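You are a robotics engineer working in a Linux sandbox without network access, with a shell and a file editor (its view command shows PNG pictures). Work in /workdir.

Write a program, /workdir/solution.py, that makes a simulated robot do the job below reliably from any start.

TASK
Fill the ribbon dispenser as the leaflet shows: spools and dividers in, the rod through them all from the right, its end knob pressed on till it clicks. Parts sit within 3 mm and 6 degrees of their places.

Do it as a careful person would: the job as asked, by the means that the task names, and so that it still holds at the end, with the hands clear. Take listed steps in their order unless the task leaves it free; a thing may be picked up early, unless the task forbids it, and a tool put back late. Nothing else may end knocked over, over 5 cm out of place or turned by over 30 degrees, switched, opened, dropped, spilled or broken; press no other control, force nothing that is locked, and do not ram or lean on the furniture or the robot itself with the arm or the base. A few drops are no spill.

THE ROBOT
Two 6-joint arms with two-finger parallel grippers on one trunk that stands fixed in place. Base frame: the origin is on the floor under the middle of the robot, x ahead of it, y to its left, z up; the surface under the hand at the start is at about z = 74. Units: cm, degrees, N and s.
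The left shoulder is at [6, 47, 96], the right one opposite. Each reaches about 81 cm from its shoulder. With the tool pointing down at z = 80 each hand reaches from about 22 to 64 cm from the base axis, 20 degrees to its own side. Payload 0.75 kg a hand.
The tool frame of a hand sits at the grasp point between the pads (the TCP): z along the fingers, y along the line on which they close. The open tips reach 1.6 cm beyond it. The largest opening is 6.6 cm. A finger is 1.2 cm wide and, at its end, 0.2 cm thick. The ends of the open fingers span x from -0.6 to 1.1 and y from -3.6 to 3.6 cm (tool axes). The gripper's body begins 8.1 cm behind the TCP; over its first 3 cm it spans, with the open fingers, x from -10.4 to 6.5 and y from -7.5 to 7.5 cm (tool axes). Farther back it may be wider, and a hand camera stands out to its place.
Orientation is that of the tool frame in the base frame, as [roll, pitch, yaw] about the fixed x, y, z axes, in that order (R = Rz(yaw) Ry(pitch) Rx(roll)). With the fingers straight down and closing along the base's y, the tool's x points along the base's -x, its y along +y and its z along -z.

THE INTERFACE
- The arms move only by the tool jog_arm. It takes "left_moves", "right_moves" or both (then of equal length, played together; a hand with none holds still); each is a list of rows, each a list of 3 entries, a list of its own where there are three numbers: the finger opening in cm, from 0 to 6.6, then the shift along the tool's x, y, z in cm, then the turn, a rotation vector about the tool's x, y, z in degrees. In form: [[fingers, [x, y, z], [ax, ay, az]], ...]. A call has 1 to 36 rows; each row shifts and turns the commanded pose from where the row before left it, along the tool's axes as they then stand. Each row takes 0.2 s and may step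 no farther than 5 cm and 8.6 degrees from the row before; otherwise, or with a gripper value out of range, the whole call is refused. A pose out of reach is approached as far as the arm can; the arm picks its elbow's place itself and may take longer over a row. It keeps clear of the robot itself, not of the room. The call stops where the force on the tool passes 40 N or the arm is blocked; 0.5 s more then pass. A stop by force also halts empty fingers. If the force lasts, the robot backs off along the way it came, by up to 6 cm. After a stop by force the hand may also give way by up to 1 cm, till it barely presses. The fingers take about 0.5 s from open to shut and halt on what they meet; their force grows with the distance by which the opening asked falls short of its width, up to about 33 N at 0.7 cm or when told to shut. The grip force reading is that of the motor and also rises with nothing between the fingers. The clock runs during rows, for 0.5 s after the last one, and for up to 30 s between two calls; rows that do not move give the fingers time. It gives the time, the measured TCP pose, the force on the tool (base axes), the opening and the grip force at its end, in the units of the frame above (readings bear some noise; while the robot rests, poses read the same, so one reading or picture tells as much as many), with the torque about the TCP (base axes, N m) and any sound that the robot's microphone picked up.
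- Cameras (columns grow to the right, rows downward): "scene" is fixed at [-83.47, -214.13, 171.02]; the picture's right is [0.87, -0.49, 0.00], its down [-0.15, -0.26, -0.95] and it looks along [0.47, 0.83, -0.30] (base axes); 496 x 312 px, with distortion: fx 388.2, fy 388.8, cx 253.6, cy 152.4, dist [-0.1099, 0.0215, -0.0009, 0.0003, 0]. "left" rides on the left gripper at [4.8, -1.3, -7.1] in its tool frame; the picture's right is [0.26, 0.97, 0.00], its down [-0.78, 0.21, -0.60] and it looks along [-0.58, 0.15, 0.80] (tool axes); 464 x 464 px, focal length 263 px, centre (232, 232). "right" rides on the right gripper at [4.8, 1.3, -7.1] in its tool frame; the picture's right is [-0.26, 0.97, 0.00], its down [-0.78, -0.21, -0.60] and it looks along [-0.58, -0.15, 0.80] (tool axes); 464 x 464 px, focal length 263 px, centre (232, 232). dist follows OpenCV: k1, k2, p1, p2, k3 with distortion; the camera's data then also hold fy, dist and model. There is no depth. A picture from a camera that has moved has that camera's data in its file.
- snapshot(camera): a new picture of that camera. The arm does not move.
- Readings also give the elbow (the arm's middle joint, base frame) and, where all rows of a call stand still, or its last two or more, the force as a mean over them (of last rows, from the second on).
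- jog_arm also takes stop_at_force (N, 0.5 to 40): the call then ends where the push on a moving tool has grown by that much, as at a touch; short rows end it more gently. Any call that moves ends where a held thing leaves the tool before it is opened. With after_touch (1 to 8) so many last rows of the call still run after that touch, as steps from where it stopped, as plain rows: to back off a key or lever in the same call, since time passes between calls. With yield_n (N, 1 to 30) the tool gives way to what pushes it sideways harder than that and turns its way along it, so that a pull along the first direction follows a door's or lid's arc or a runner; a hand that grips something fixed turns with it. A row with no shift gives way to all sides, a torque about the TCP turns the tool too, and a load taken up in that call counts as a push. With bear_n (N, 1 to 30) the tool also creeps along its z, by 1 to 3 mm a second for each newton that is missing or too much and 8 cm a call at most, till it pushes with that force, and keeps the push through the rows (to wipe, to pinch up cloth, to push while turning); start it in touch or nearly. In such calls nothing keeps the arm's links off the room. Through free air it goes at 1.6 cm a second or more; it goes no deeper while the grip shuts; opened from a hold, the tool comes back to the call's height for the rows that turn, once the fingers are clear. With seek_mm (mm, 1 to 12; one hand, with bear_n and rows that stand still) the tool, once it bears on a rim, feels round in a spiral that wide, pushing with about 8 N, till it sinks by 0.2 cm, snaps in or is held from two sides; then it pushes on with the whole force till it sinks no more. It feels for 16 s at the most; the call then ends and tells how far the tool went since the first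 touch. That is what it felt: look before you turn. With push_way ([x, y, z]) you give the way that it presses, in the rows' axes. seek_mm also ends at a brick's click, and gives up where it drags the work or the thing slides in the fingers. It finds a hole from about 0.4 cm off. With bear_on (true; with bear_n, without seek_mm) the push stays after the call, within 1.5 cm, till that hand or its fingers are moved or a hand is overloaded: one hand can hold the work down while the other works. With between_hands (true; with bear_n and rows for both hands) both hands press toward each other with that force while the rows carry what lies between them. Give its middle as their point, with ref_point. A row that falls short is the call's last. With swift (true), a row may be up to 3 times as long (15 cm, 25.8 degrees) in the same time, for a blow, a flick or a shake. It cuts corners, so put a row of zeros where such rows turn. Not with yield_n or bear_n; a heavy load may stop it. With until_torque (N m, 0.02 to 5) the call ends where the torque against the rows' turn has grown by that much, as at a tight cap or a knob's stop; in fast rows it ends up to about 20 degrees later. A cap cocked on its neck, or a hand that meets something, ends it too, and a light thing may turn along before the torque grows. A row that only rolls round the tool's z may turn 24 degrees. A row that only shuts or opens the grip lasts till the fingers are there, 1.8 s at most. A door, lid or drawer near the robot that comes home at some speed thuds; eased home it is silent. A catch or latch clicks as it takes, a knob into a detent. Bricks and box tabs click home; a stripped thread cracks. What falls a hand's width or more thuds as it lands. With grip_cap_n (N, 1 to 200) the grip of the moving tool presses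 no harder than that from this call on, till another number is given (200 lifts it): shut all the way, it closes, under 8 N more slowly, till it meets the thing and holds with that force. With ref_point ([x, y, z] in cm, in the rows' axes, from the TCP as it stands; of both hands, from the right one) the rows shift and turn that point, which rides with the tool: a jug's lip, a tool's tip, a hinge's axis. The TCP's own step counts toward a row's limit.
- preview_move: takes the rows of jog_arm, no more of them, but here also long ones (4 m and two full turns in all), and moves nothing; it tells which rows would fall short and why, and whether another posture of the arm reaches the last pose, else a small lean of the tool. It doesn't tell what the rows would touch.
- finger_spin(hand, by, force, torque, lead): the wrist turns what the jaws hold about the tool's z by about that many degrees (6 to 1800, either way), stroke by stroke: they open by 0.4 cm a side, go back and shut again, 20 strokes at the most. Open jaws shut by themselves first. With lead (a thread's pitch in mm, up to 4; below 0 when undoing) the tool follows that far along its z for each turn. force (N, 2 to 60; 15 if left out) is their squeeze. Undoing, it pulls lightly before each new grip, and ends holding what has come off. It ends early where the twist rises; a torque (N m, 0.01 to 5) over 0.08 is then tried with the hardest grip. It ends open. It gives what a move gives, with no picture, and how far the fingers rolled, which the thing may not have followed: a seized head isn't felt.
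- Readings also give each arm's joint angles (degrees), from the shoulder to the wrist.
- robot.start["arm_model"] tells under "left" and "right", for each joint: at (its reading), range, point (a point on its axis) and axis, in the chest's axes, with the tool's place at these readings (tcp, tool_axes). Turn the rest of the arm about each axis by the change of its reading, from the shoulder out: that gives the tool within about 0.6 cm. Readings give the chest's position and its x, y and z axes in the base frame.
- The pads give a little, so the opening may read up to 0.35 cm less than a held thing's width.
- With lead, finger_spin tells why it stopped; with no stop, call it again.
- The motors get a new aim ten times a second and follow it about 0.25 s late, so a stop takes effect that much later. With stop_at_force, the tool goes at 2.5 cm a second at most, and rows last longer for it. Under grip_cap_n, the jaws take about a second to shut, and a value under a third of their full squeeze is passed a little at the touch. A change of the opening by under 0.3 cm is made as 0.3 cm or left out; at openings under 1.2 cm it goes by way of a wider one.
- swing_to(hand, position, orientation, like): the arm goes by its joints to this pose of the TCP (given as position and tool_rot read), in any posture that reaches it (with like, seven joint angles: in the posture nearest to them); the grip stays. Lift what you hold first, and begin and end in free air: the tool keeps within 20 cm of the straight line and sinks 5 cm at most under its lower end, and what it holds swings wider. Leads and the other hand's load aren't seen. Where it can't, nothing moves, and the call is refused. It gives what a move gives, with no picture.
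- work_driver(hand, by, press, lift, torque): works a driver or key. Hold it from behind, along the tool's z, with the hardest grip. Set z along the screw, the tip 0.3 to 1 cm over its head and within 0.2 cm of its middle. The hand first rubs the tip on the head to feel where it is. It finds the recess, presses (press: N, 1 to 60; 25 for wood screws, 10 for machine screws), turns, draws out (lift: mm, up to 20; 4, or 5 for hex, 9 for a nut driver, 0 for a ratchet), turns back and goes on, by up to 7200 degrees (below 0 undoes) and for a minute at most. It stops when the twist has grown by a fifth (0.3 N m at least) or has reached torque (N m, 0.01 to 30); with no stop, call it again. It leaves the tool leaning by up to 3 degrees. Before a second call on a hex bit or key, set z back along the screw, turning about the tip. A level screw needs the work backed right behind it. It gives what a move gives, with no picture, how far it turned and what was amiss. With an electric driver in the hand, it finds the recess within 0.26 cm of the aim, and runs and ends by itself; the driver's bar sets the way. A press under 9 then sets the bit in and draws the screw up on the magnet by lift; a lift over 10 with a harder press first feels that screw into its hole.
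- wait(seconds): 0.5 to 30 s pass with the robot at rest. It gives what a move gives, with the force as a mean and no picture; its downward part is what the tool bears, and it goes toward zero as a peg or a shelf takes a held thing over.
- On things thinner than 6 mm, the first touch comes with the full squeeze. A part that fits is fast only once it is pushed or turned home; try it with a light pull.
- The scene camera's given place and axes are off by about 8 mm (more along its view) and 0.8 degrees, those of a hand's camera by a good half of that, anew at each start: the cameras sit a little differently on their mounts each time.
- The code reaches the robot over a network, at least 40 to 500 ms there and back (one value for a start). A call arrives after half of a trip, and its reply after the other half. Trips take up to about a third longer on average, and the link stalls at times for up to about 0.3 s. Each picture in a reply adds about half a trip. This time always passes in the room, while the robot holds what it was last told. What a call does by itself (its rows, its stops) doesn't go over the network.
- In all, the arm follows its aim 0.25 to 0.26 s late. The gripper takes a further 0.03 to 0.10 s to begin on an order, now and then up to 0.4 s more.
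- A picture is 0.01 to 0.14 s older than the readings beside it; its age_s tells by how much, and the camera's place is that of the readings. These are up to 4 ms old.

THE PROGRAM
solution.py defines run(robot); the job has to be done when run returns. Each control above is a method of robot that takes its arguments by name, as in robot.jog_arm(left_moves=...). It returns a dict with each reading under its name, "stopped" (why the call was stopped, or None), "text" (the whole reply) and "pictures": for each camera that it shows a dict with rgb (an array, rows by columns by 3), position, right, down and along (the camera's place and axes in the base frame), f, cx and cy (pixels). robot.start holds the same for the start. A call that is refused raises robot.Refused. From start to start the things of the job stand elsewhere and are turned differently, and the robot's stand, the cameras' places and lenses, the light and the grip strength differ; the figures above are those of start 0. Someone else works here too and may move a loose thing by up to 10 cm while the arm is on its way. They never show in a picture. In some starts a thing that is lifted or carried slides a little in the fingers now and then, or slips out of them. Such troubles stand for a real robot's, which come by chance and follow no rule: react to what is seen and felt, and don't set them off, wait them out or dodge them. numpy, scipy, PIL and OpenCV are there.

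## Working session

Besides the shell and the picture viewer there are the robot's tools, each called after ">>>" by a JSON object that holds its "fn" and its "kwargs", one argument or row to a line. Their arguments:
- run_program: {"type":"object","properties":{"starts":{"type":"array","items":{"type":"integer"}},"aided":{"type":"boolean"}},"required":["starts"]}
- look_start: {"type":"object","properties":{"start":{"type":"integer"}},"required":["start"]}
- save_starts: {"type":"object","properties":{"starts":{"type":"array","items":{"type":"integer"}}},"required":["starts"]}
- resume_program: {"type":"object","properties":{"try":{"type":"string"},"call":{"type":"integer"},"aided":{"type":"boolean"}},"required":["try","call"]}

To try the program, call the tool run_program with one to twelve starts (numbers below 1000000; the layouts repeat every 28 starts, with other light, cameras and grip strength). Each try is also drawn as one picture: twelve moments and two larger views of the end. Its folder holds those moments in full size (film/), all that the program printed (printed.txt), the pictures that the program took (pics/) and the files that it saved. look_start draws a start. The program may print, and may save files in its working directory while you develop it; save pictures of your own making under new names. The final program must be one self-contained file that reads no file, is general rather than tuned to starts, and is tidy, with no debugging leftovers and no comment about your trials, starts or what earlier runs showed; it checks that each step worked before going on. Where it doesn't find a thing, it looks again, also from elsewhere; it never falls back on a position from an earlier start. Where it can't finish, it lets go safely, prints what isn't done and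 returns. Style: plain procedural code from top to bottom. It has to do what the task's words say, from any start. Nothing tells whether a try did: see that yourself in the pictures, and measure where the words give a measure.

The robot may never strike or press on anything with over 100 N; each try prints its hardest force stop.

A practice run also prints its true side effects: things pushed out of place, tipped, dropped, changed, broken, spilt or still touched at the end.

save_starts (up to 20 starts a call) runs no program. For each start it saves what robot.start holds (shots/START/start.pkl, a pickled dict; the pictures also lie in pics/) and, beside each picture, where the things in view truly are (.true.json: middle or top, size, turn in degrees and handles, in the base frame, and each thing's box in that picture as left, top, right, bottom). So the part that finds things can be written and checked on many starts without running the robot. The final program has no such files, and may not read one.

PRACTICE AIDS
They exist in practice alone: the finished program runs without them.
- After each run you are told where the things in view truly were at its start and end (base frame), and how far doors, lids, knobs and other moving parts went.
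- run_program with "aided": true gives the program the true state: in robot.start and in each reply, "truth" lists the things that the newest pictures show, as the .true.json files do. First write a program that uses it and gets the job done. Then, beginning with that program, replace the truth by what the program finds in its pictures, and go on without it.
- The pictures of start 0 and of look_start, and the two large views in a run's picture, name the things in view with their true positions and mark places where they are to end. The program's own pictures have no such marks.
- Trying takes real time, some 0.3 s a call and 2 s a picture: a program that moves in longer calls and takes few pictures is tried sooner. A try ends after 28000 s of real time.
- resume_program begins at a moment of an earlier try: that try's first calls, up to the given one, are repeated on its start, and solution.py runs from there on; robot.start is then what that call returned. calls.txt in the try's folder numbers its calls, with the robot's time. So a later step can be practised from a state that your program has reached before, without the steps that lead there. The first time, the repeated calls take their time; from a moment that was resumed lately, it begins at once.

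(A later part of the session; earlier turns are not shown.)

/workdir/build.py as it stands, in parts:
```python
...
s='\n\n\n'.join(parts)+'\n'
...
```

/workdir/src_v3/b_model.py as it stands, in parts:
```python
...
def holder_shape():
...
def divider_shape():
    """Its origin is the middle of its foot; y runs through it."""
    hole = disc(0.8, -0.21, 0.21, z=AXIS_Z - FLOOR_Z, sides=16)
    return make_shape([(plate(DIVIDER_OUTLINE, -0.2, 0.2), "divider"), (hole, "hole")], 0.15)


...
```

```bash
cd /workdir && sed -n 1080,1600p solution.py
```

```text
    return pose(target - axes @ (arm.mount[:3, 3] + distance * sight), axes)


def find_holder(view, shape):
    """The holder's rough pose from the teal in a picture, or None."""
    spots = [spot for spot in on_level(view, patches(view, "teal", 150)[:6], 2) if length(spot[:2]) < 62]
    poses = [pose(spot * [1, 1, 0], turn(Z, yaw)) for spot in spots[:3] for yaw in range(-18, 19, 6)]
    found = search([view], shape, poses, 6, 0.6)
    return found[0][1] if found and found[0][0] > 35 else None


def page_contrast(view, rim, inward):
    """How much a rim, given in any number of places, looks like that of a white page."""
    inside, outside = (project(view, rim + way * inward)[0].clip(-9, 9999) for way in (0.5, -0.9))
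    step = sample(view.features, inside)[..., 0] - sample(view.features, outside)[..., 0]
    like = np.minimum(sample(likeness(view, "white"), inside) + 0.7, (step - 0.07) / 0.12).clip(-1, 1)
    return (like * sample(view.free, inside) * sample(view.free, outside)).sum(1)


def find_leaflet(job, views):
    """Locate the leaflet behind the board by the rim of its page; tells if it was seen."""
    up = unit(np.array([13.2, 0, 26.6]))
    rim = [(y * Y + 0.3 * Z, up) for y in np.arange(-20, 21, 1.6)]
    rim += [(side * 21 * Y + 0.3 * Z + high * up, -side * Y) for side in (1, -1) for high in np.arange(1, 20, 1.6)]
    rim, inward = np.swapaxes(rim, 0, 1)
    best = 0, None
    for x in np.arange(12, 44, 0.5):
        places = np.array([(x, y, TABLE_Z) for y in np.arange(-30, 30, 0.5)])
        for axes in (turn(Z, yaw) for yaw in range(-24, 25, 2)):
            scores = sum(page_contrast(view, places[:, None] + rim @ axes.T, inward @ axes.T) for view in views)
            best = max(best, (scores.max(), pose(places[scores.argmax()], axes)), key=lambda hit: hit[0])
    if best[0] < 14:
        return False
    job.things["leaflet"] = make_thing("leaflet", leaflet_shape(), best[1])
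    locate(job, job.things["leaflet"], views, spread((0.3, 0.3, 0.03), (0.05, 0.3, 0.8)))
    return True


def off_deck(job, place, distance):
    """The place, moved ahead if it is nearer than that to the robot's deck."""
    return np.r_[max(place[0], corners_of(job.deck)[:, 0].max() + distance), place[1:]]


def viewpoints(job, arm, target, yaw, tilt, distance, avoid=()):
    """Free poses within reach that look at a target, the nearest to the wish first."""
    things, nearest = obstacles(job, arm) + list(avoid), off_deck(job, target - (4, 0, 2), 1)
    changes = product(range(-45, 46, 15), range(-30, 31, 10), range(0, 21, 3))
    for around, over, farther in sorted(changes, key=lambda change: length(np.divide(change, (15, 10, 3)))):
        goal = aimed(arm, target, yaw + around, tilt + over, distance + farther)
        joints = joints_for(arm, goal)
        eye = apply(goal, arm.mount[:3, 3])
        hidden = cast([job.deck], eye, unit(nearest - eye)[None])[1][0] >= 0
        if reserve(joints) > 3 and not hidden and clearance(load_at(arm, joints), things, 4, 4) >= 4:
            yield goal


def watch(job, arm, *wish, avoid=()):
    """Open an empty hand and take it to where its camera sees a target; tells if there is such a place."""
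    if arm.opening != WIDE_OPEN:
        set_fingers(job, arm, WIDE_OPEN)
    goal = next(viewpoints(job, arm, *wish, avoid=avoid), None)
    if goal is not None:
        go_near(job, arm, goal)
    return goal is not None


# ---------------------------------------------------------------- finding loose things

SEARCH_SPOTS = ((-4, 0), (6, 24), (0, -20), (16, 8), (20, 30), (-4, 38), (-20, 8), (-20, 30), (-20, -16), (18, -18),
                (32, 24), (32, 0), (12, 46), (0, -40))


def ground_at(place):
    return 0.0 if abs(place[0]) < 13.5 and abs(place[1]) < 36.5 else TABLE_Z


def resting_poses(thing, view, pixel, tilts):
    """Ways in which a round thing could rest at this pixel, with its axis so many degrees from level."""
    radius, half = size_of(thing)
    poses = [pose((0, y, AXIS_Z)) for y in BAYS.values()
             if thing.name in BAYS and length(on_level(view, [pixel], 5)[0] - (0, y, 5)) < 3.5]
    for tilt in tilts:
        height = radius * np.cos(tilt * DEG) + half * abs(np.sin(tilt * DEG))
        middle = on_level(view, [pixel], height)[0]
        step = 360 if tilt == 90 else 30 if tilt else 15
        for ground in {ground_at(middle + 0.8 * radius * way) for way in (X, -X, Y, -Y)}:
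            place = on_level(view, [pixel], ground + height)[0]
            poses += [pose(place, turn(Z, yaw) @ turn(X, tilt)) for yaw in range(0, 360 if tilt else 180, step)]
    return poses


def round_guesses(thing, view, others, tilts):
    """Likely poses of a spool or a knob, from the patches of its colour."""
    radius = size_of(thing)[0]
    pixels = (patches(view, thing.name) if thing.name in BAYS else blobs(view, "knob"))[:12]
    spots = on_level(view, pixels, radius)
    behind = cast(others, view.pose[:3, 3], rays_through(view, pixels))[0] - length(spots - view.pose[:3, 3])
    for pixel in pixels[(behind > -1.6 * radius) & (np.abs(spots[:, :2]) < 58).all(1)][:3]:
        found = search([view], thing.shape, resting_poses(thing, view, pixel, tilts), radius, radius / 8, others)
        found = [where for score, where in found if score > 0.15 * radius ** 2
                 and apply(where, thing.shape.corners)[:, 2].min() > ground_at(where[:3, 3]) - 0.5]
        yield from found[:3]


def rod_guesses(job, views, others):
    """Likely poses of the rod: its head looks like the knob, and its shaft stands out from both its sides."""
    axes = np.array([turn(Z, yaw) @ turn(X, tilt) for yaw in np.arange(0, 360, 1.5) for tilt in range(-8, 17, 2)])
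    lines = np.array(list(product((0, -0.9, 0.9), range(2, 19), [0]))) @ axes.transpose(0, 2, 1)
    found = []
    for head in (where[:3, 3] for view in views for where in round_guesses(job.things["knob"], view, others, [0])):
        score = 0
        for view in views:
            pixels = project(view, head + lines)[0].clip(-9, 9999)
            middle, *sides = np.split(sample(view.features, pixels), 3, axis=1)
            seen = np.min(np.split(sample(view.free, pixels), 3, axis=1), axis=0)
            score += (length(middle - sides).min(0).clip(0, 0.3) * seen).sum(1)
        found.append((score.max(), pose(head, axes[score.argmax()])))
    return [where for _, where in sorted(found, key=lambda hit: -hit[0])[:5]]


def new_edges(view, others):
    """The strength of edges that no known thing explains: a picture for each of eight directions across them."""
    known, soft = visible_edges(view, others, []), cv2.GaussianBlur(view.features, (0, 0), 0.8)
    slopes = np.stack(np.gradient(soft, axis=(1, 0)), -1)
    pictures = []
    for angle in np.arange(8) * np.pi / 8:
        across, along = np.array([[np.cos(angle), np.sin(angle)], [-np.sin(angle), np.cos(angle)]])
        strength = np.maximum(length(slopes @ across) - 1.5 * length(slopes @ along) - 0.004, 0)
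        strength = np.float32(strength / (strength + 0.015))
        for pixel in known.pixels[np.abs(known.across @ across) > 0.85]:
            cv2.circle(strength, pixel.round().astype(int).tolist(), 3, 0, -1)
        pictures.append((cv2.GaussianBlur(cv2.dilate(strength, np.ones((3, 3))), (0, 0), 1.3) - 0.3) * view.free)
    return pictures


def divider_guesses(divider, view, others, spot):
    """Likely poses of a divider that stands, leans or lies near a spot, from its outline and its wood."""
    corners = plate(DIVIDER_OUTLINE, 0) - DIVIDER_MIDDLE
    sides = list(zip(corners, np.roll(corners, 1, axis=0), (6, 8, 6, 5, 3, 5)))
    runs = np.array([(end - start) / count for start, end, count in sides for _ in range(count)])
    rim = np.array([start + (end - start) * (k + 0.5) / count for start, end, count in sides for k in range(count)])
    span = np.arange(-12, 12.1, 0.5)
    places = np.array([(x, y, z) for x, y in product(spot[0] + span, spot[1] + span)
                       for z in ((FLOOR_Z, 2.2) if abs(x) < 3.5 and abs(y) < 8 else (ground_at((x, y)),))])
    edges, wood = new_edges(view, others), np.minimum(likeness(view, "divider"), 0)
    found = []
    tips = [(90, 0), *product((77, 60, 42, 22), (0, 90, 120, 180, 240, 270)), *product([0], range(0, 181, 10))]
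    for (lean, spin), yaw in product(tips, range(0, 360, 10)):
        axes = turn(Z, yaw) @ turn(X, lean) @ turn(Y, spin)
        points = rim @ axes.T
        middles = places + (0.2 - points[:, 2].min()) * Z
        steps = np.diff(project(view, middles.mean(0) + [points, points + runs @ axes.T])[0], axis=0)[0]
        ways = np.round(np.arctan2(steps[:, 0], -steps[:, 1]) * 8 / np.pi).astype(int) % 8
        pixels = project(view, points[:, None] + middles)[0].clip(-9, 9999)
        score = sum(length(steps[ways == way]) @ sample(edges[way], pixels[ways == way]) for way in set(ways))
        score += length(steps[::3]) @ sample(wood, 0.7 * pixels[::3] + 0.3 * pixels.mean(0)) * 2
        score[np.abs(unit(middles - view.pose[:3, 3]) @ axes[:, 1]) < 0.3] = -np.inf
        found.append((score.max(), pose(middles[score.argmax()] - axes @ DIVIDER_MIDDLE, axes)))
    guesses = []
    for score, where in sorted(found, key=lambda hit: -hit[0])[:80]:
        outline = apply(where, plate(DIVIDER_OUTLINE, 0))
        if all(length(outline[:, None] - other).min(1).max() > 1.3 for _, other in guesses):
            guesses.append((where, outline))
    return [where for where, _ in guesses[:6]]


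def stands_out(job, divider, views):
    """Whether the pictures show a divider's face, and enough edges of it that no other thing explains."""
    others, new, total = besides(job, divider.name), 0, 0
    for view in views:
        edges, known = visible_edges(view, [divider], others + [job.deck]), visible_edges(view, others, [])
        if len(edges.points) >= 4:
            offsets, scores = match_edges(view, edges, 2)
            old = (length(edges.pixels[:, None] - known.pixels) < 3) & (np.abs(edges.across @ known.across.T) > 0.85)
            new += edges.weight @ (agreement(scores, offsets) * ~old.any(1))
            total += edges.weight.sum()
    facing = max(abs(unit(view.pose[:3, 3] - centre_of(divider)) @ divider.pose[:3, 1]) for view in views)
    return new > 0.3 * total and facing > 0.25


def is_plausible(job, thing, views):
    """Whether a thing that fits the pictures is not part of another one."""
    if min(length(centre_of(other) - centre_of(thing)) for other in besides(job, thing.name)) < 1.2:
        return False
    if thing.name == "rod":
        head = make_thing("rod", job.things["knob"].shape, thing.pose)
        return fit_thing(job, head, views, spread(0.1, 1)).share > 0.45
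    return not is_divider(thing) or stands_out(job, thing, views)


def best_guess(job, thing, views, guesses, doubt):
    """Fit each guess to the pictures and take the best that is good enough; tells if one was."""
    guesses = [make_thing(thing.name, thing.shape, where) for where in guesses]
    fits = [fit_thing(job, guess, views, doubt, pose(centre_of(guess))) for guess in guesses]
    for fit in sorted(fits, key=lambda fit: -fit.merit)[:4]:
        good = fit.share > 0.45 and fit.support > 15 * len(views)
        if good and is_plausible(job, make_thing(thing.name, thing.shape, fit.pose), views):
            thing.pose, thing.lost = fit.pose, False
            return True
    return False


def centre_of(thing):
    """The point about which a thing's guesses are uncertain."""
    return apply(thing.pose, DIVIDER_MIDDLE * is_divider(thing))


def face_hole(knob, views):
    """Turn the knob's frame so that its hole is at the end where the pictures show a dark middle."""
    darker = 0
    for view, end in product(views, (KNOB_HALF, -KNOB_HALF)):
        facing = unit(view.pose[:3, 3] - apply(knob.pose, end * Y)) @ knob.pose[:3, 1] * np.sign(end)
        ring, middle = (np.median(sample(view.features, project(view, apply(knob.pose, disc(radius, end)))[0])[:, 0])
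                        for radius in (0.9, 0.2))
        darker += end * max(facing - 0.2, 0) * np.clip(ring - middle - 0.12, -0.12, 0.12)
    if darker > 0:
        knob.pose = about_face(knob.pose)


def find(job, thing, views, spot=None):
    """Search pictures of one spot for a thing; tells if it was found."""
    others, known = besides(job, thing.name), [] if thing.lost else [thing.pose]
    thing.lost = True
    if is_divider(thing):
        guesses = [where for view in views for where in divider_guesses(thing, view, others, spot)]
        return best_guess(job, thing, views, known + guesses, spread((0.4, 0.4, 0.6), 7))
    if thing.name == "rod":
        return best_guess(job, thing, views, known + rod_guesses(job, views, others), spread(0.35, 1.5))
    for tilts, angles in (((0, 90), (2, 2, 7)), ((30, 60), 7)):
        guesses = [where for view in views for where in round_guesses(thing, view, others, tilts)]
        if best_guess(job, thing, views, known + guesses, spread((0.35, 0.35, 0.25), angles)):
            return True
    return False


def look_round(job, arm, spot, distance):
    """Two pictures of a spot from different sides."""
    views = []
    for yaw, tilt in ((-5, 8), (-55, 30)):
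        if watch(job, arm, spot, yaw * arm.sign, tilt, distance):
            views.append(look(job, arm))
    return views


def seek(job, thing):
    """Look for a thing at one spot after another, first where it was last, till a close look bears it out."""
    last = centre_of(thing)[:2]
    for x, y in (last, *sorted(SEARCH_SPOTS, key=lambda spot: length(spot - last))):
        use_left = y > -12 and not job.left.held or job.right.held
        arm, other = (job.left, job.right) if use_left else (job.right, job.left)
        if not other.held:
            park(job, other)
        spot = off_deck(job, (x, y, 1.5), 3)
        for distance in (31, 23, 23):
            views, known = look_round(job, arm, spot, distance), not thing.lost
            if not find(job, thing, views, spot):
                break
            if known and length(centre_of(thing) - spot) < 1.5:
                if thing.name == "knob":
                    face_hole(thing, views)
                return
            spot = centre_of(thing)
        thing.lost = True
    raise Trouble(f"the {thing.name} is not to be seen")


# ---------------------------------------------------------------- handling things

OPEN_SPOTS = ((2.3, 14), (2.3, 20), (2.3, 28), (-8, 20.5), (-8, 28), (-8.5, 4), (-8.5, -4), (0, -14))


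def leaning(tilt, yaw=0):
    """The direction that points so many degrees ahead of straight down."""
    return turn(Z, yaw) @ turn(Y, -tilt) @ -Z


def pinch(tip, approach, closing):
    """The tool's pose with its fingertips at a place."""
    axes = np.c_[np.cross(closing, approach), closing, approach]
    return pose(tip - axes @ TIP, axes)


def backed(tool, distance):
    return tool @ pose(-distance * Z)


def holding(arm, where):
    """The tool's pose that has its load at this pose."""
    return where @ inverse(arm.hold)


def hand_with(job, thing):
    return next((arm for arm in job.arms.values() if arm.held is thing), None)


def is_ready(arm, thing):
    """Whether this hand holds the thing so that it can be put in."""
    return arm.held is thing and arm.grip.final


def must(stopped, what):
    if stopped:
        raise Trouble(f"{what} was stopped: {stopped}")


def make_grip(tool, width, opening, cost=0.0, final=False):
    """A way to take a thing. With a final one it can be put in; with others it has to be gripped anew."""
    return Record(tool=tool, width=width, opening=opening, cost=cost, final=final)


def awkwardness(arm, grip, things):
    """How awkward it is to come in straight to this grip; infinite where that cannot be done."""
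    if grip.tool[2, 2] > -0.3:
        return np.inf
    stations = [joints_for(arm, backed(grip.tool, distance)) for distance in (0.2, 2, 5.5)]
    spare = min(map(reserve, stations + [joints_for(arm, shifted(grip.tool, 4 * Z))]))
    if spare < 0:
        return np.inf
    total = 4 / (spare + 3) + np.abs(stations[0] - arm.joints).max() / 400
    for joints in stations:
        room = clearance(arm_things(arm, joints, grip.opening), things, 0.1, 1.3)
        if room < 0.1:
            return np.inf
        total += 0.25 / room
    return total


def best_grips(job, arms, thing, grips, count=1):
    """The best of the grips that one of these arms can make, each with its arm and its whole cost."""
    rated = []
    things = {arm.side: obstacles(job, arm, [thing.name], arms_give_way=True) for arm in arms}
    for grip, arm in product(sorted(grips, key=lambda grip: grip.cost), arms):
        if len(rated) == count and grip.cost + 0.7 > rated[-1].cost:
            break
        cost = grip.cost + awkwardness(arm, grip, things[arm.side])
        if cost < np.inf:
            rated.append(Record(**{**vars(grip), "arm": arm, "cost": cost}))
            rated = sorted(rated, key=lambda grip: grip.cost)[:count]
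    return rated


def idle_arms(job):
    return [arm for arm in job.arms.values() if not arm.held]


def come_in(job, arm, goal, distance, within):
    """Bring the tool to so far behind a pose; where something is in the way, go back."""
    if not settle(job, arm, backed(goal, distance), within, tries=4):
        slide(job, arm, backed(goal, 5.5), touching=True)
        raise Trouble(f"something is in the way of the {arm.side} hand")


def shut_on(job, arm, thing, grip, aside=0.0):
    """Close on a thing; the fingers square its nearest axis and bring its origin to so far aside."""
    set_fingers(job, arm, 0.0)
    if not grip.width - 0.42 < arm.width < grip.width + 0.3:
        set_fingers(job, arm, grip.opening)
        raise Trouble(f"the {arm.side} hand missed the {thing.name}")
    arm.held, arm.grip, arm.hold = thing, grip, inverse(tool_pose(arm)) @ thing.pose
    axis = arm.hold[:3, 1]
    wanted = np.sign(axis[1]) * Y if abs(axis[1]) > 0.7 else unit(axis * [1, 0, 1])
    square = Rotation.from_rotvec(np.cross(axis, wanted)).as_matrix()
    arm.hold = pose(TIP) @ pose(axes=square) @ pose(-TIP) @ arm.hold
    arm.hold[1, 3] = aside
    carry_along(arm)


def take(job, arm, thing, grip):
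    """Approach a grip on a thing by the camera, and close on it."""
    on_thing, play = inverse(thing.pose) @ grip.tool, grip.opening - grip.width
    narrow = play < 0.75
    make_room(job, arm, grip.tool, backed(grip.tool, 5.5))
    set_fingers(job, arm, grip.opening)
    travel(job, arm, backed(grip.tool, 5.5))
    for distance in (2.4, 0.9, 0.7) if narrow else (2.4, 0):
        seen = relocate(job, thing, [look(job, arm)])
        moved = step_between(grip.tool, thing.pose @ on_thing)
        if not seen or length(moved[:3]) > 1.2 or length(moved[3:]) > 12 * DEG:
            thing.lost = not seen and not hand_with(job, thing)
            must(slide(job, arm, backed(grip.tool, 5.5)), "the retreat")
            raise Trouble(f"the {thing.name} is not where it was")
        come_in(job, arm, thing.pose @ on_thing, distance, min(0.16, play / 5) + 0.05 * int(distance))
    if narrow:
        slide(job, arm, backed(thing.pose @ on_thing, -0.1), 0.3, touching=True)
    shut_on(job, arm, thing, grip, inverse(on_thing)[1, 3] if is_divider(thing) else 0.0)


def lift(job, arm, height):
    """Lift the load straight, or back toward the hand where something leans over it."""
    tool, things = tool_pose(arm), [thing for thing in obstacles(job, arm) if thing.name not in ("board", "holder")]
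    goals = [shifted(tool, height * (Z - back * unit(tool[:3, 2] * [1, 1, 0]))) for back in (0, 0.5, 1)]
    goal = max(goals, key=lambda goal: clearance(load_at(arm, joints_for(arm, goal)), things, most=0.25))
    must(slide(job, arm, goal), "the lift")


def let_go(job, arm, opening=None, back=5.0):
    """Open the fingers and draw them back."""
    arm.held = None
    set_fingers(job, arm, opening or arm.grip.opening)
    must(slide(job, arm, backed(tool_pose(arm), back), 1.5), "the retreat")


def put_down(job, arm):
    """Lower the load as it is onto a free spot of the board and let it go."""
    thing = arm.held
    foot = np.r_[middle_of(thing)[:2], corners_of(thing)[:, 2].min()]
    places = [shifted(thing.pose, (x, y, 0.1) - foot) for x, y in (foot[:2], *OPEN_SPOTS)]
    others = besides(job, thing.name, "board")
    grips = [make_grip(holding(arm, where), 0, arm.width) for where in places
             if clearance([make_thing("", thing.shape, where)], others, 0.5) > 0.5]
    for grip in best_grips(job, [arm], thing, grips):
        travel(job, arm, shifted(grip.tool, 3 * Z))
    slide(job, arm, shifted(tool_pose(arm), -corners_of(thing)[:, 2].min() * Z), stop_at_force=10)
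    thing.lost = True
    let_go(job, arm)


def bring(job, arm, where, pace=1.0, **options):
    """Move the load straight to a pose; returns why it stopped, or None."""
    return slide(job, arm, holding(arm, where), pace, **options)


def steady(job, arm, where, within, point=(0, 0, 0), tries=6):
    """Correct till a point of the load is so near its place; tells if nothing was in the way."""
    return settle(job, arm, holding(arm, where), within, apply(arm.hold, point), tries)


def seat_of(job, y, z, x=0.0):
    return job.things["holder"].pose @ pose((x, y, z))


def in_holder(job, thing):
    return inverse(job.things["holder"].pose) @ thing.pose


def sits(job, thing, y, z, within):
    """Whether a thing is so near this place in the holder along each axis, and square to it."""
    where = in_holder(job, thing)
    near = (np.abs(where[:3, 3] - (0, y, z)) < within).all()
    return not thing.lost and near and abs(where[1, 1]) > np.cos(4.5 * DEG)


def look_with_both(job, arm, slack=1.0):
    """Locate the holder and an arm's load with both cameras."""
    views, thing = [look(job, other_arm(job, arm)), look(job, arm)], arm.held
    locate_holder(job, views)
    if locate_held(job, arm, views, slack) or locate_held(job, arm, views, 3):
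        return
    set_fingers(job, arm, arm.opening)
    spun = [thing.pose @ pose(DIVIDER_MIDDLE, turn(Y, spin)) @ pose(-DIVIDER_MIDDLE) for spin in range(0, 360, 30)]
    if is_divider(thing) and best_guess(job, thing, views, spun, spread((1, 0.1, 1), (1.5, 10, 1.5))):
        arm.hold, arm.grip.final = inverse(tool_pose(arm)) @ thing.pose, False
    raise Trouble(f"the {thing.name} does not lie in the fingers as it should")


# ---------------------------------------------------------------- getting a good grip on round things

def rim_grips(thing):
    """Grips across the rim, from all sides."""
    radius, middle, axis = size_of(thing)[0], thing.pose[:3, 3], thing.pose[:3, 1]
    across = unit(np.cross(axis, Z + 0.01 * X))
    for spin, tilt, side in product(range(0, 360, 15), (35, 45, 55, 70, 90, 110, 125, 135, 145), (1, -1)):
        closing = turn(axis, spin) @ across
        approach = turn(closing, side * tilt) @ axis
        if approach[2] < -0.55 and abs(closing[2]) < 0.55:
            tool = pinch(middle + 0.8 * approach + 0.25 * length(approach[:2]) * Z, approach, closing)
            cost = 1.2 * abs(closing[2]) + 2 * (approach[2] + 1) ** 2
            cost += abs(tilt - 90) / 100 + 0.3 * (abs(tilt - 90) > 45)
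            yield from (make_grip(tool, 2 * radius, 2 * radius + play, cost + 1.5 - play) for play in (1.5, 0.9))


def upright_hold(hold):
    """The same hold on a rim, the thing's frame spun so that x runs across the fingers and z toward the hand."""
    axis = hold[:3, 1]
    across = unit(Y - axis * axis[1])
    across *= -np.sign(np.cross(across, axis)[2])
    return pose(hold[:3, 3], np.c_[across, axis, np.cross(across, axis)])


def good_places(thing):
    """(cost, place, yaw) of the ways to leave a round thing where it is easy to take."""
    if thing.name == "rod":
        return [(abs(yaw) / 30, (x, -32, KNOB_RADIUS), yaw) for x in (-3, 0, 3) for yaw in (0, 30, -30)]
    if thing.name == "knob":
        places, detour = [(0, KNOB_REST, 0)], 3
    else:
        places, detour = [(0, (x, y, 2.68), yaw) for x, y in CRADLES for yaw in (0, 180)], 0.6
    height = size_of(thing)[0]
    return places + [(detour, (x, y, height), yaw) for x, y in OPEN_SPOTS for yaw in range(0, 360, 30)]


def best_place(job, arm, thing, grip, hold):
    """The best tool pose, as a list of one grip or none, for setting down a thing that is held by its rim."""
    others, grips = besides(job, thing.name, "board"), []
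    for cost, place, yaw in good_places(thing):
        where = pose(place + 0.02 * Z, turn(Z, yaw))
        room = clearance([make_thing("", thing.shape, where)], others, 1.2)
        if room > 1.2:
            grips.append(make_grip(where @ inverse(hold), grip.width, grip.opening, cost + 3 / room))
    return best_grips(job, [arm], thing, grips)


def take_by_rim(job, thing):
    """Take a thing with a grip that lets it be set down in a good place."""
    plans = []
    for grip in best_grips(job, idle_arms(job), thing, rim_grips(thing), 12):
        places = best_place(job, grip.arm, thing, grip, upright_hold(inverse(grip.tool) @ thing.pose))
        plans += [(grip.cost + place.cost, grip) for place in places]
    if not plans:
        raise Trouble(f"the {thing.name} cannot be gripped where it is")
    grip = min(plans, key=lambda plan: plan[0])[1]
    take(job, grip.arm, thing, grip)
    lift(job, grip.arm, 3)


def rearrange(job, thing):
    """Move a round thing to a good place, with its axis level."""
    if not hand_with(job, thing):
        take_by_rim(job, thing)
    arm = hand_with(job, thing)
    locate_held(job, arm, [look(job, arm)])
```

```bash
cd /workdir && sed -n 1600,2132p solution.py
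```

```text
    locate_held(job, arm, [look(job, arm)])
    arm.hold = upright_hold(arm.hold)
    places = best_place(job, arm, thing, arm.grip, arm.hold)
    if not places:
        raise Trouble(f"there is no place to set the {thing.name} down")
    where = places[0].tool @ arm.hold
    make_room(job, arm, places[0].tool, shifted(places[0].tool, 3.5 * Z))
    travel(job, arm, holding(arm, shifted(where, 3.5 * Z)))
    locate_held(job, arm, [look(job, arm)])
    steady(job, arm, shifted(where, 0.8 * Z), 0.2)
    steady(job, arm, where, (0.2, 0.2, 0.12), tries=3)
    let_go(job, arm)
    thing.lost = not relocate(job, thing, [look(job, arm)])


def fetch(job, arm, thing, final_grips):
    """Take a round thing with one of its final grips; where none can be made, rearrange it first."""
    for _ in range(4):
        if thing.lost:
            seek(job, thing)
        grips = [] if hand_with(job, thing) else best_grips(job, [arm], thing, final_grips(thing))
        if grips and grips[0].cost < 4:
            return take(job, arm, thing, grips[0])
        rearrange(job, thing)
    raise Trouble(f"the {thing.name} cannot be brought into a good grip")


# ---------------------------------------------------------------- finding the kit

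def make_job(robot):
    """Until the holder is found, the board's frame lies under the robot's origin."""
    arms = {side: make_arm(robot, side) for side in ("left", "right")}
    job = Record(robot=robot, arms=arms, things={}, room=[], clicked=False, **arms)
    for arm in arms.values():
        arm.base = pose((0, 0, TABLE_Z - SURFACE_Z))
    furnish(job, [box(18, 90, -70, 70, -9, 9)])
    return job


def furnish(job, blocks):
    """The robot's own deck and the given blocks are the fixed obstacles."""
    deck = apply(job.left.base, box(-20, 17.7, -55, 55, 60, 84.5))
    job.room = [make_thing("room", make_shape([(corners, "table")], 2), pose()) for corners in [deck, *blocks]]
    job.deck = job.room[0]


def find_kit(job):
    """Find the holder and make it the origin; the fixtures stand at known places beside it."""
    holder = make_thing("holder", holder_shape(), pose())
    travel(job, job.right, pinch((34, -22, 24), -Z, Y))
    for x, y in ((34, 15), (30, 5), (38, 28), (28, 40), (46, 18)):
        travel(job, job.left, pinch((x, y, 24), -Z, Y))
        for arm in job.arms.values():
            arm.calibrated = arm.calibrated or calibrate_camera(job, arm)
        where = find_holder(take_view(job, job.left), holder.shape)
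        if where is None:
            continue
        start = job.left.base
        job.things = {"holder": holder, "board": make_thing("board", board_shape(), pose())}
        job.left.base, job.left.doubt = inverse(where) @ start, first_doubt(1.5, 3)
        if look(job, job.left).located:
            break
        job.things, job.left.base = {}, start
    else:
        raise Trouble("the holder is not to be seen")
    job.right.base, job.right.doubt = job.left.base, first_doubt(1.2, 1.5)
    furnish(job, [box(-24, 58, -70, 57, -9, TABLE_Z), box(58, 70, -70, 57, 0, 70), box(-24, 58, 57, 70, 0, 70)])
    for name, (x, y) in zip(SLOTS, RACK):
        job.things[name] = make_thing(name, divider_shape(), pose((x, y, 0)))
    job.things["rod"] = make_thing("rod", rod_shape(), pose(ROD_REST))
    job.things["knob"] = make_thing("knob", knob_shape(), pose(KNOB_REST))
    for colour in BAYS:
        job.things[colour] = make_thing(colour, spool_shape(colour), pose((*CRADLES[1], 2.5)), lost=True)


def dividers(job):
    return [job.things[name] for name in SLOTS]


def first_doubt(shift, yaw):
    """Covariance of an arm's base and of its joints' offsets before it has seen the kit."""
    return np.diag(np.r_[shift, shift, 0.5, 0.2 * DEG, 0.2 * DEG, yaw * DEG, 0.5, 0.4, 0.6, 2, 2, 1] ** 2)


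def survey(job):
    """Locate both arms, then the leaflet and the spools, which stand in the arms' way."""
    views = []
    for arm, y in ((job.right, -19), (job.left, 11)):
        for x, z in ((-6, 22), (-10, 26), (-3, 19)):
            go_near(job, arm, pinch((x, y, z), -Z, Y))
            view = look(job, arm)
            if view.located:
                break
        else:
            raise Trouble(f"the {arm.side} camera does not see the kit")
        views.append(view)
    for y in (28, 18, 36):
        travel(job, job.left, pinch((-5, y, 24), -Z, Y))
        views.append(look(job, job.left))
        if "leaflet" not in job.things:
            find_leaflet(job, views)
        for colour, view in product(BAYS, views[:0:-1]):
            if job.things[colour].lost:
                find(job, job.things[colour], [view])
        if "leaflet" in job.things and not any(thing.lost for thing in job.things.values()):
            break
    for divider in dividers(job):
        locate(job, divider, views[:2], spread((0.2, 0.05, 0.02), (1, 0.2, 1)))


# ---------------------------------------------------------------- the dividers

DIVIDER_GRIP = pinch((-0.9, 0, 5.4), leaning(50), Y)
FAR_CORNER = 3.1 * X
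MEETING_SPOTS = ((-8.5, -2, 8), (-8, -9, 8.5), (-8.5, -2, 12), (-6, -10, 12))


def top_grips(where):
    """The final grips on a divider at this pose: on its faces, over either of its slanted edges."""
    return [make_grip(backed(side @ DIVIDER_GRIP, short), 0.4, 1.9, 2 * short, final=True)
            for short in (0, 0.4) for side in (where, about_face(where))]


def spare_grips(where):
    """For a fallen divider: its faces anywhere round its outline, its two long edges, or an edge and its hole."""
    outline = plate(DIVIDER_OUTLINE, 0) - DIVIDER_MIDDLE
    normals = unit(np.cross(outline - np.roll(outline, 1, axis=0), Y))
    for angle, depth, side in product(range(0, 360, 20), (1.3, 0.8), (Y, -Y)):
        approach = leaning(angle)
        reach = 1 / (-(normals @ approach) / (normals * outline).sum(1)).max()
        tip = DIVIDER_MIDDLE - (reach - depth) * approach
        yield make_grip(where @ pinch(tip, approach, side), 0.4, 1.9, 2.8 - depth)
    spans = [(3.2 * Z, X, 6.2, 2.0), (1.6 * Z, X, 6.2, 2.8), (1.06 * Z, Z, 2.12, 3.4),
             (2.7 * Z + 1.84 * X, X, 2.52, 3.2), (2.7 * Z - 1.84 * X, X, 2.52, 3.2)]
    for (middle, closing, width, cost), face, tilt, side in product(spans, (Y, -Y), range(-45, 46, 15), (1, -1)):
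        approach = turn(closing, tilt) @ face
        tip = middle + (0.18 - 0.5 * abs(np.sin(tilt * DEG))) * face
        opening = min(width + 0.7, WIDE_OPEN)
        yield make_grip(where @ pinch(tip, approach, side * closing), width, opening, cost + abs(tilt) / 60)


def take_divider(job, arm, divider, grip):
    """After a final grip the divider's frame is that in which the hand comes from -x."""
    take(job, arm, divider, grip)
    if grip.final and arm.hold[2, 0] < 0:
        arm.hold = about_face(arm.hold)
        carry_along(arm)


def meeting(job, giver, divider, hold):
    """A pose in the air for a divider held like this, and the other hand's grip on it there; or None."""
    taker, things = other_arm(job, giver), besides(job, divider.name) + job.room
    choices = product(range(-90, 241, 30), range(-90, 91, 30), range(-180, 180, 15), range(len(MEETING_SPOTS)))
    for yaw, lean, spin, spot in sorted(choices, key=lambda c: np.abs(np.subtract(c, (90, 0, 0, 0))) @ (1, 2, 2, 100)):
        axes = turn(Z, yaw) @ turn(X, lean) @ turn(Y, spin)
        where = pose(MEETING_SPOTS[spot] - axes @ DIVIDER_MIDDLE, axes)
        giving, grips = where @ inverse(hold), [grip for grip in top_grips(where) if grip.tool[2, 2] < -0.05]
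        if giving[2, 2] > -0.05 or min(reserve(joints_for(giver, backed(giving, back))) for back in (0, 7)) < 6:
            continue
        load = arm_things(giver, joints_for(giver, giving), giver.width if giver.held else 2.5)
        for grip in grips:
            stations = [joints_for(taker, backed(grip.tool, distance)) for distance in (0, 3, 10)]
            if min(map(reserve, stations)) < 6:
                continue
            hands = [part for joints in stations for part in arm_things(taker, joints, grip.opening)]
            moving = hands + load + [make_thing("load", divider.shape, where)]
            if clearance(hands, load, 0.6) >= 0.6 and clearance(moving, things, 1.5) >= 1.5:
                return where, grip
    return None


def hand_over(job, giver):
    divider, taker = giver.held, other_arm(job, giver)
    plan = meeting(job, giver, divider, giver.hold)
    if plan is None:
        put_down(job, giver)
        raise Trouble(f"the {divider.name} could not be handed over")
    where, grip = plan
    waiting = backed(grip.tool, 10)
    if not is_in_way(job, taker, waiting):
        go_near(job, taker, waiting)
    make_room(job, giver, holding(giver, where))
    go_near(job, giver, holding(giver, where))
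    go_near(job, taker, waiting)
    look_with_both(job, giver, 1 if giver.grip.final else 2)
    grip.tool = divider.pose @ inverse(where) @ grip.tool
    take_divider(job, taker, divider, grip)
    let_go(job, giver, back=7)


def divider_grip(job, divider):
    """The best grip on a divider that is final or lets the other hand take over."""
    for grips, count in ((top_grips, 1), (spare_grips, 30)):
        for grip in best_grips(job, idle_arms(job), divider, grips(divider.pose), count):
            if grip.final or meeting(job, grip.arm, divider, inverse(grip.tool) @ divider.pose):
                return grip
    divider.lost = True
    raise Trouble(f"the {divider.name} cannot be gripped where it is")


def fetch_divider(job, divider):
    """Only the left hand reaches the slots; it gets the divider from the right one unless it can take it itself."""
    if not hand_with(job, divider):
        grip = divider_grip(job, divider)
        take_divider(job, grip.arm, divider, grip)
        lift(job, grip.arm, 3.5)
    while not is_ready(job.left, divider):
        hand_over(job, hand_with(job, divider))


def tipped(job, slot, x, z):
    """A divider tipped ahead in its slot, with its far corner at this place."""
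    return seat_of(job, slot, z, x) @ pose(axes=turn(Y, 8)) @ pose(-FAR_CORNER)


def insert_divider(job, divider, slot):
    """Dip a divider's far corner between the ribs, slide it to the far wall, then level it and set it down."""
    left = job.left
    hover = joints_for(left, holding(left, tipped(job, slot, 2.9, 4.3)))
    watch(job, job.right, seat_of(job, slot, 4)[:3, 3], 70, 30, 24, avoid=load_at(left, hover))
    travel(job, left, tool_pose(left, hover))
    for slack in (1, 0.5):
        look_with_both(job, left, slack)
        steady(job, left, tipped(job, slot, 2.9, 3.6), (0.14, 0.1, 0.2), FAR_CORNER)
    for where in (tipped(job, slot, 2.9, 1.85), tipped(job, slot, 3.27, 1.85),
                  seat_of(job, slot, 1.7, 0.15), seat_of(job, slot, FLOOR_Z - 0.05)):
        bring(job, left, where, 0.5, touching=True)
        if miss_at(left, holding(left, where), apply(left.hold, FAR_CORNER))[0][2] > 0.35:
            break
    look_with_both(job, left)
    if not sits(job, divider, slot, FLOOR_Z, 0.4):
        lift(job, left, 4.5 - divider.pose[2, 3])
        raise Trouble(f"the {divider.name} does not go into its slot")
    let_go(job, left, 1.5)
    divider.pose = seat_of(job, slot, FLOOR_Z)
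    divider.lost = not locate(job, divider, [look(job, job.right), look(job, left)], spread(0.15, 1.5))


def place_divider(job, divider):
    slot = SLOTS[divider.name]
    if divider.lost:
        seek(job, divider)
    if hand_with(job, divider) or not sits(job, divider, slot, FLOOR_Z, 0.25):
        fetch_divider(job, divider)
        insert_divider(job, divider, slot)
    if not sits(job, divider, slot, FLOOR_Z, 0.25):
        raise Trouble(f"the {divider.name} does not sit in its slot")


# ---------------------------------------------------------------- the spools

FACE_DEPTH = 1.55               # from a spool's middle to the fingertips on its faces
RELEASE = pinch((-2.85, 0, 6.55), leaning(55), Y)


def face_grips(spool):
    """The final grips on a spool. One that comes askew turns the spool as it closes."""
    axis = spool.pose[:3, 1]
    for side, tilt, askew, opening in product((1, -1), range(-60, 61, 10), (0, 18, -18), (3.8, 3.0)):
        closing = turn(Z, askew) @ axis * side
        approach = turn(closing, -tilt) @ unit(closing * closing[2] - Z)
        tool = pinch(spool.pose[:3, 3] - FACE_DEPTH * approach, approach, closing)
        if abs(axis[2]) < 0.75 and (opening > 3 or not askew):
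            yield make_grip(tool, 2 * SPOOL_HALF, opening, abs(tilt - 10) / 100 + 3.8 - opening + abs(askew) / 20, True)


def bay_grips(spool):
    """Grips on the top of a spool's rim between two dividers."""
    for roll, tilt, side, opening in product((0, 10, 20, 30), range(-15, 16, 5), (1, -1), (WIDE_OPEN, 5.9)):
        across, _, up = (turn(Y, -roll) @ turn(X, tilt)).T
        tool = pinch(spool.pose[:3, 3] + 0.55 * up, -up, side * across)
        yield make_grip(tool, 2 * SPOOL_RADIUS - 0.2, opening, (roll + abs(tilt)) / 50)


def bay_middle(job, colour):
    """Midway between the faces that bound a bay."""
    into = inverse(job.things["holder"].pose)
    faces = [7.7, -7.7] + [apply(into @ thing.pose, 4 * Z)[1] + side for thing in dividers(job) for side in (0.2, -0.2)]
    return (min(y for y in faces if y > BAYS[colour]) + max(y for y in faces if y < BAYS[colour])) / 2


def check_bay(job, spool):
    """Find where in its bay a spool lies; it counts as lost if it is not there."""
    view = look(job, job.left)
    locate_holder(job, [view])
    spool.pose = seat_of(job, BAYS[spool.name], AXIS_Z)
    spool.lost = not locate(job, spool, [view], spread((0.1, 0.2, 0.1), (2, 0.1, 2)))


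def lay_spool(job, spool):
    """Guide a spool in between the dividers and let it go where the fingers have no more room."""
    left = job.left
    hover = seat_of(job, BAYS[spool.name], 0) @ backed(RELEASE, 5.2)
    make_room(job, left, hover)
    travel(job, left, hover)
    view = look(job, left)
    locate_holder(job, [view])
    locate_held(job, left, [view])
    for thing in dividers(job):
        locate(job, thing, [view], spread((0.03, 0.03, 0.01), (1, 0.1, 0.3)))
    goal = seat_of(job, bay_middle(job, spool.name), 0) @ RELEASE @ pose((TIP - left.hold[:3, 3]) * [1, 1, 0])
    for distance in (4.4, 3.2, 2.1, 0):
        come_in(job, left, goal, distance, (0.2, 0.1, 0.2))
    let_go(job, left, 3.0)
    set_fingers(job, left, 5.0)
    check_bay(job, spool)


def centre_spool(job, spool):
    """Shift a spool that lies in its bay to the middle of it."""
    grips = best_grips(job, idle_arms(job), spool, bay_grips(spool))
    if not grips:
        raise Trouble(f"the {spool.name} spool cannot be gripped in its bay")
    arm, tool = grips[0].arm, grips[0].tool
    make_room(job, arm, tool, backed(tool, 5.5))
    set_fingers(job, arm, grips[0].opening)
    travel(job, arm, backed(tool, 5.5))
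    for distance in (2.4, 0):
        look(job, arm)
        come_in(job, arm, tool, distance, 0.16)
    shut_on(job, arm, spool, grips[0])
    where = in_holder(job, spool)
    where[:3, 3] = 0, BAYS[spool.name], AXIS_Z + 0.05
    steady(job, arm, job.things["holder"].pose @ where, (0.2, 0.07, 0.2))
    let_go(job, arm)
    inspect_bay(job, spool)


def inspect_bay(job, spool):
    viewpoint = seat_of(job, BAYS[spool.name], 0) @ backed(RELEASE, 6)
    make_room(job, job.left, viewpoint)
    travel(job, job.left, viewpoint)
    check_bay(job, spool)


def adjust_spool(job, spool, within):
    """Centre a spool that lies farther than that from the middle of its bay."""
    bay = BAYS[spool.name]
    if sits(job, spool, bay, AXIS_Z, 0.6) and abs(in_holder(job, spool)[1, 3] - bay) > within:
        centre_spool(job, spool)
    if not sits(job, spool, bay, AXIS_Z, (0.4, 0.25, 0.4)):
        raise Trouble(f"the {spool.name} spool does not sit in its bay")


def place_spool(job, spool):
    if not job.right.held:
        park(job, job.right)
    if spool.lost:
        seek(job, spool)
    if not sits(job, spool, BAYS[spool.name], AXIS_Z, 0.6):
        if not is_ready(job.left, spool):
            fetch(job, job.left, spool, face_grips)
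            lift(job, job.left, 3)
        lay_spool(job, spool)
    adjust_spool(job, spool, 0.18)


def review_spool(job, spool):
    """The rod may have dragged a spool along."""
    inspect_bay(job, spool)
    adjust_spool(job, spool, 0.23)


# ---------------------------------------------------------------- the rod and its knob

ROD_GRIP = pinch((0, -0.2, -0.4), leaning(40, 90), -X)
KNOB_GRIP = pinch((0, 0.2, -0.35), leaning(40, -90), X)
ROD_HOME = ROD_TIP - 1 - HALF_LENGTH    # where the rod's tip is once its head lies on the holder
KNOB_HOME = 9.8


def rod_at(job, y):
    """The rod on the holder's axis with its tip at this y."""
    return seat_of(job, y - ROD_TIP, AXIS_Z)


def tip_of(job, rod):
    return apply(in_holder(job, rod), ROD_TIP * Y)


def is_threaded(job, rod):
    x, y, z = tip_of(job, rod)
    return not rod.lost and -HALF_LENGTH < y < ROD_HOME + 1 and np.hypot(x, z - AXIS_Z) < 0.8


def end_grips(thing):
    """The final grip on the knob or on the rod's head."""
    on_thing = ROD_GRIP if thing.name == "rod" else KNOB_GRIP
    return [make_grip(thing.pose @ on_thing, 2 * KNOB_RADIUS, 3.8, final=True)]


def insert_rod(job, rod):
    """Aim the rod's tip at the hole in the right end, and feed it through; the right hand keeps hold of it."""
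    right = job.right
    if not is_ready(right, rod):
        fetch(job, right, rod, end_grips)
        if not is_threaded(job, rod):
            lift(job, right, 2.5)
    watch(job, job.left, np.array([-2, -13, 3]), -45, 35, 26)
    look_with_both(job, right, 0.5)
    if not is_threaded(job, rod):
        travel(job, right, holding(right, rod_at(job, -HALF_LENGTH - 2)))
        for y in (-HALF_LENGTH - 1.2, -HALF_LENGTH - 0.4):
            look_with_both(job, right, 0.4)
            steady(job, right, rod_at(job, y), (0.1, 0.2, 0.1), ROD_TIP * Y)
    for number, y in enumerate(np.linspace(-HALF_LENGTH + 1.2, ROD_HOME, 12)):
        if tip_of(job, rod)[1] < y:
            for _ in range(2):
                if not bring(job, right, rod_at(job, y), 0.5, stop_at_force=10):
                    break
            steady(job, right, rod_at(job, tip_of(job, rod)[1]), (0.15, 1, 0.15), tries=2)
            if number % 4 == 3:
                look_with_both(job, right, 0.4)
        if tip_of(job, rod)[1] < y - 0.5:
            bring(job, right, rod_at(job, tip_of(job, rod)[1] - 1.5), 0.5, touching=True)
            raise Trouble("the rod jams")


def offer_knob(job, knob):
    """Slip the knob onto the rod's tip."""
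    left = job.left
    if not is_ready(left, knob):
        fetch(job, left, knob, end_grips)
        lift(job, left, 2.5)
    travel(job, left, holding(left, seat_of(job, ROD_HOME + 3, AXIS_Z)))
    for y in (ROD_HOME + 2, ROD_HOME + 1.2):
        view = look(job, left)
        locate_holder(job, [view])
        locate_held(job, left, [view])
        steady(job, left, seat_of(job, y, AXIS_Z), (0.1, 0.15, 0.1), -Y)
    job.clicked = False
    bring(job, left, seat_of(job, ROD_HOME + 0.15, AXIS_Z), 0.3, touching=True)
    if in_holder(job, knob)[1, 3] > ROD_HOME + 0.55:
        bring(job, left, seat_of(job, ROD_HOME + 2.5, AXIS_Z), 0.5, touching=True)
        raise Trouble("the knob does not go onto the rod")


def squeeze(job, left_tool, right_tool):
    """Press the hands together along the rod, harder and harder, till the knob clicks or a hand slips."""
    along = job.things["holder"].pose[:3, 1]
    for force in range(6, 31, 3):
        ahead = miss_at(job.left, left_tool, TIP)[0] @ along
        if job.clicked or ahead < -1.1:
            break
        press(job, [(job.left, shifted(left_tool, ahead * along), -force * (along + 0.08 * Z)),
                    (job.right, right_tool, force * (along - 0.08 * Z))])
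    press(job, [(arm, tool_pose(arm), np.zeros(3)) for arm in job.arms.values()])


def press_ends(job):
    """Press knob and rod together with the shut fingertips, which cannot slip on them."""
    ends = seat_of(job, KNOB_HOME + 1.2, AXIS_Z) @ KNOB_GRIP, rod_at(job, ROD_HOME - 1.2) @ ROD_GRIP
    for arm, end in zip((job.left, job.right), ends):
        set_fingers(job, arm, 0.0)
        go_near(job, arm, shifted(end, 2 * arm.sign * Y))
        look(job, arm)
        settle(job, arm, shifted(end, 0.7 * arm.sign * Y), 0.2)
    squeeze(job, *ends)
    for arm in job.arms.values():
        must(slide(job, arm, shifted(backed(tool_pose(arm), 3), 2 * arm.sign * Y), touching=True), "the retreat")
        set_fingers(job, arm, 4.0)


def is_on_rod(job, knob):
    return job.left.held is not knob and sits(job, knob, KNOB_HOME + 0.2, AXIS_Z, 0.7)


def press_knob(job, knob):
    """The right hand backs the rod while the left one presses the knob on."""
    left, right, rod = job.left, job.right, job.things["rod"]
    if is_on_rod(job, knob):
        press_ends(job)
    else:
        if right.held is not rod:
            insert_rod(job, rod)
        offer_knob(job, knob)
        squeeze(job, holding(left, seat_of(job, KNOB_HOME + 0.2, AXIS_Z)), holding(right, rod_at(job, ROD_HOME)))
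        for arm in job.arms.values():
            let_go(job, arm, 4.0)
    rod.pose, knob.pose = rod_at(job, ROD_HOME), seat_of(job, KNOB_HOME, AXIS_Z)
    views = [look(job, left), look(job, right)]
    locate_holder(job, views)
    for thing in (rod, knob):
        thing.lost = not relocate(job, thing, views)
    if not job.clicked or not is_on_rod(job, knob):
        raise Trouble("the knob has not clicked on")


# ---------------------------------------------------------------- the job

def back_off(job):
    """Draw empty fingers back from whatever they are near."""
    for arm in idle_arms(job):
        hand = arm_things(arm, arm.joints, arm.width)[:1]
        if clearance(hand, obstacles(job, arm), 1.5) < 1.5:
            slide(job, arm, backed(tool_pose(arm), 5), touching=True)


def attempt(job, step, *arguments, tries=8):
    """Do a step, going on from where things stand if it fails; tells if it is done."""
    for number in range(tries):
        try:
            if number:
                back_off(job)
            step(job, *arguments)
            return True
        except Trouble as trouble:
            print("Trouble:", trouble)
    return False


def clear_away(job, arm):
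    """Leave the load where it is safe, and take the hand aside."""
    if arm.held and arm.held.name == "rod" and is_threaded(job, arm.held):
        let_go(job, arm)
    elif arm.held:
        put_down(job, arm)
    if job.things:
        park(job, arm)


def run(robot):
    job = make_job(robot)
    steps = [(place_divider, name, f"putting in {name}") for name in SLOTS]
    steps += [(place_spool, name, f"putting in the {name} spool") for name in BAYS]
    steps += [(insert_rod, "rod", "threading the rod"), (press_knob, "knob", "pressing the knob on")]
    steps += [(review_spool, name, f"the last check of the {name} spool") for name in BAYS]
    if attempt(job, find_kit, tries=2) and attempt(job, survey, tries=3):
        while steps and attempt(job, steps[0][0], job.things[steps[0][1]]):
            del steps[0]
    for arm in sorted(job.arms.values(), key=lambda arm: arm.held is not None):
        attempt(job, clear_away, arm, tries=3)
    print("Not done: " + "; ".join(what for _, _, what in steps) if steps else "The dispenser is filled.")
```

```bash
cd /workdir && grep -n "gap = blur\|grid + gap\|grid - gap\|aimed = backward\|arm, aimed, aims\|\[aimed, \*aims\]\|run = corners\|length(run)\|+ run \*" src/*.py
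```

```text
src/b_model.py:59:            run = corners[j] - corners[i]
src/b_model.py:60:            if length(run) < 0.06:
src/b_model.py:63:            count = max(1, int(length(run) / spacing / (3 if length(run) > 22 else 1)))
src/b_model.py:64:            edges += [np.r_[corners[i] + run * (k + 0.5) / count, unit(run), sides, number]
src/c_fit.py:183:            gap = blur * edges.across[:, None]
src/c_fit.py:184:            score = edge_score(edges, sample(soft, grid + gap) - sample(soft, grid - gap))
src/c_fit.py:185:            inside = (sample(view.free, grid + gap) > 0) & (sample(view.free, grid - gap) > 0)
src/d_arm.py:147:        aimed = backward(arm, arm.command)
src/d_arm.py:148:        lead_in = joint_path(arm, aimed, aims[0], ease=False)[:-1][:2]
src/d_arm.py:152:            line = [a + (b - a) * part for a, b in zip([aimed, *aims], aims) for part in np.linspace(0, 1, 9)]
```

```bash
cd /workdir && sed -i '59,64s/\brun\b/span/g' src/b_model.py && sed -i '183,185s/\bgap\b/aside/g' src/c_fit.py && sed -i '147,152s/\baimed\b/present/g' src/d_arm.py && python3 build.py && sed -n 55,66p src/b_model.py && sed -n 181,187p src/c_fit.py && sed -n 145,154p src/d_arm.py && awk 'length>120' solution.py | wc -l && python3 -c "
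import solution as s
print(len(s.holder_shape().points), len(s.divider_shape().points))
" && md5sum solution.py && cp solution.py solution_final_candidate.py
```

```text
2132 lines
unused: ['run']
        faces = np.array(faces)
        planes.append(faces[np.arange(MOST_FACES) % len(faces)])
        on = (np.abs(corners @ faces[:, :3].T + faces[:, 3]) < 1e-5).astype(int)
        for i, j in zip(*np.nonzero(np.triu(on @ on.T >= 2, 1))):
            span = corners[j] - corners[i]
            if length(span) < 0.06:
                continue
            sides = faces[np.flatnonzero(on[i] & on[j])[:2], :3].ravel()
            count = max(1, int(length(span) / spacing / (3 if length(span) > 22 else 1)))
            edges += [np.r_[corners[i] + span * (k + 0.5) / count, unit(span), sides, number]
                      for k in range(count)]
    edges = np.array(edges)
            soft = cv2.GaussianBlur(view.features, (0, 0), blur * 0.7)
            grid = edges.pixels[:, None] + np.einsum("npk,tk->ntp", motion, tries)
            aside = blur * edges.across[:, None]
            score = edge_score(edges, sample(soft, grid + aside) - sample(soft, grid - aside))
            inside = (sample(view.free, grid + aside) > 0) & (sample(view.free, grid - aside) > 0)
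            total += edges.weight @ np.where(inside, score, 0.15)
        width *= 0.5
        ways = ((padded[4:] - padded[:-4]) / 0.15).clip(-1, 1)
        aims = rows - arm.lag[:, 0] + arm.lag[:, 1] * ways
        present = backward(arm, arm.command)
        lead_in = joint_path(arm, present, aims[0], ease=False)[:-1][:2]
        stopped = send(job, {arm.side: [*lead_in, *aims] + [None] * rests}, **options)
        miss = arm.joints - rows[-1]
        if stopped or np.abs(miss).max() > 4 and not touching:
            line = [a + (b - a) * part for a, b in zip([present, *aims], aims) for part in np.linspace(0, 1, 9)]
            places = np.array([forward(arm, aim)[:3, 3] for aim in line])
            nearest = line[length(places - forward(arm, arm.joints)[:3, 3]).argmin()]
0
2734 442
bff1ccbbb3e49b0e92eed48c3fae41b4  solution.py
```

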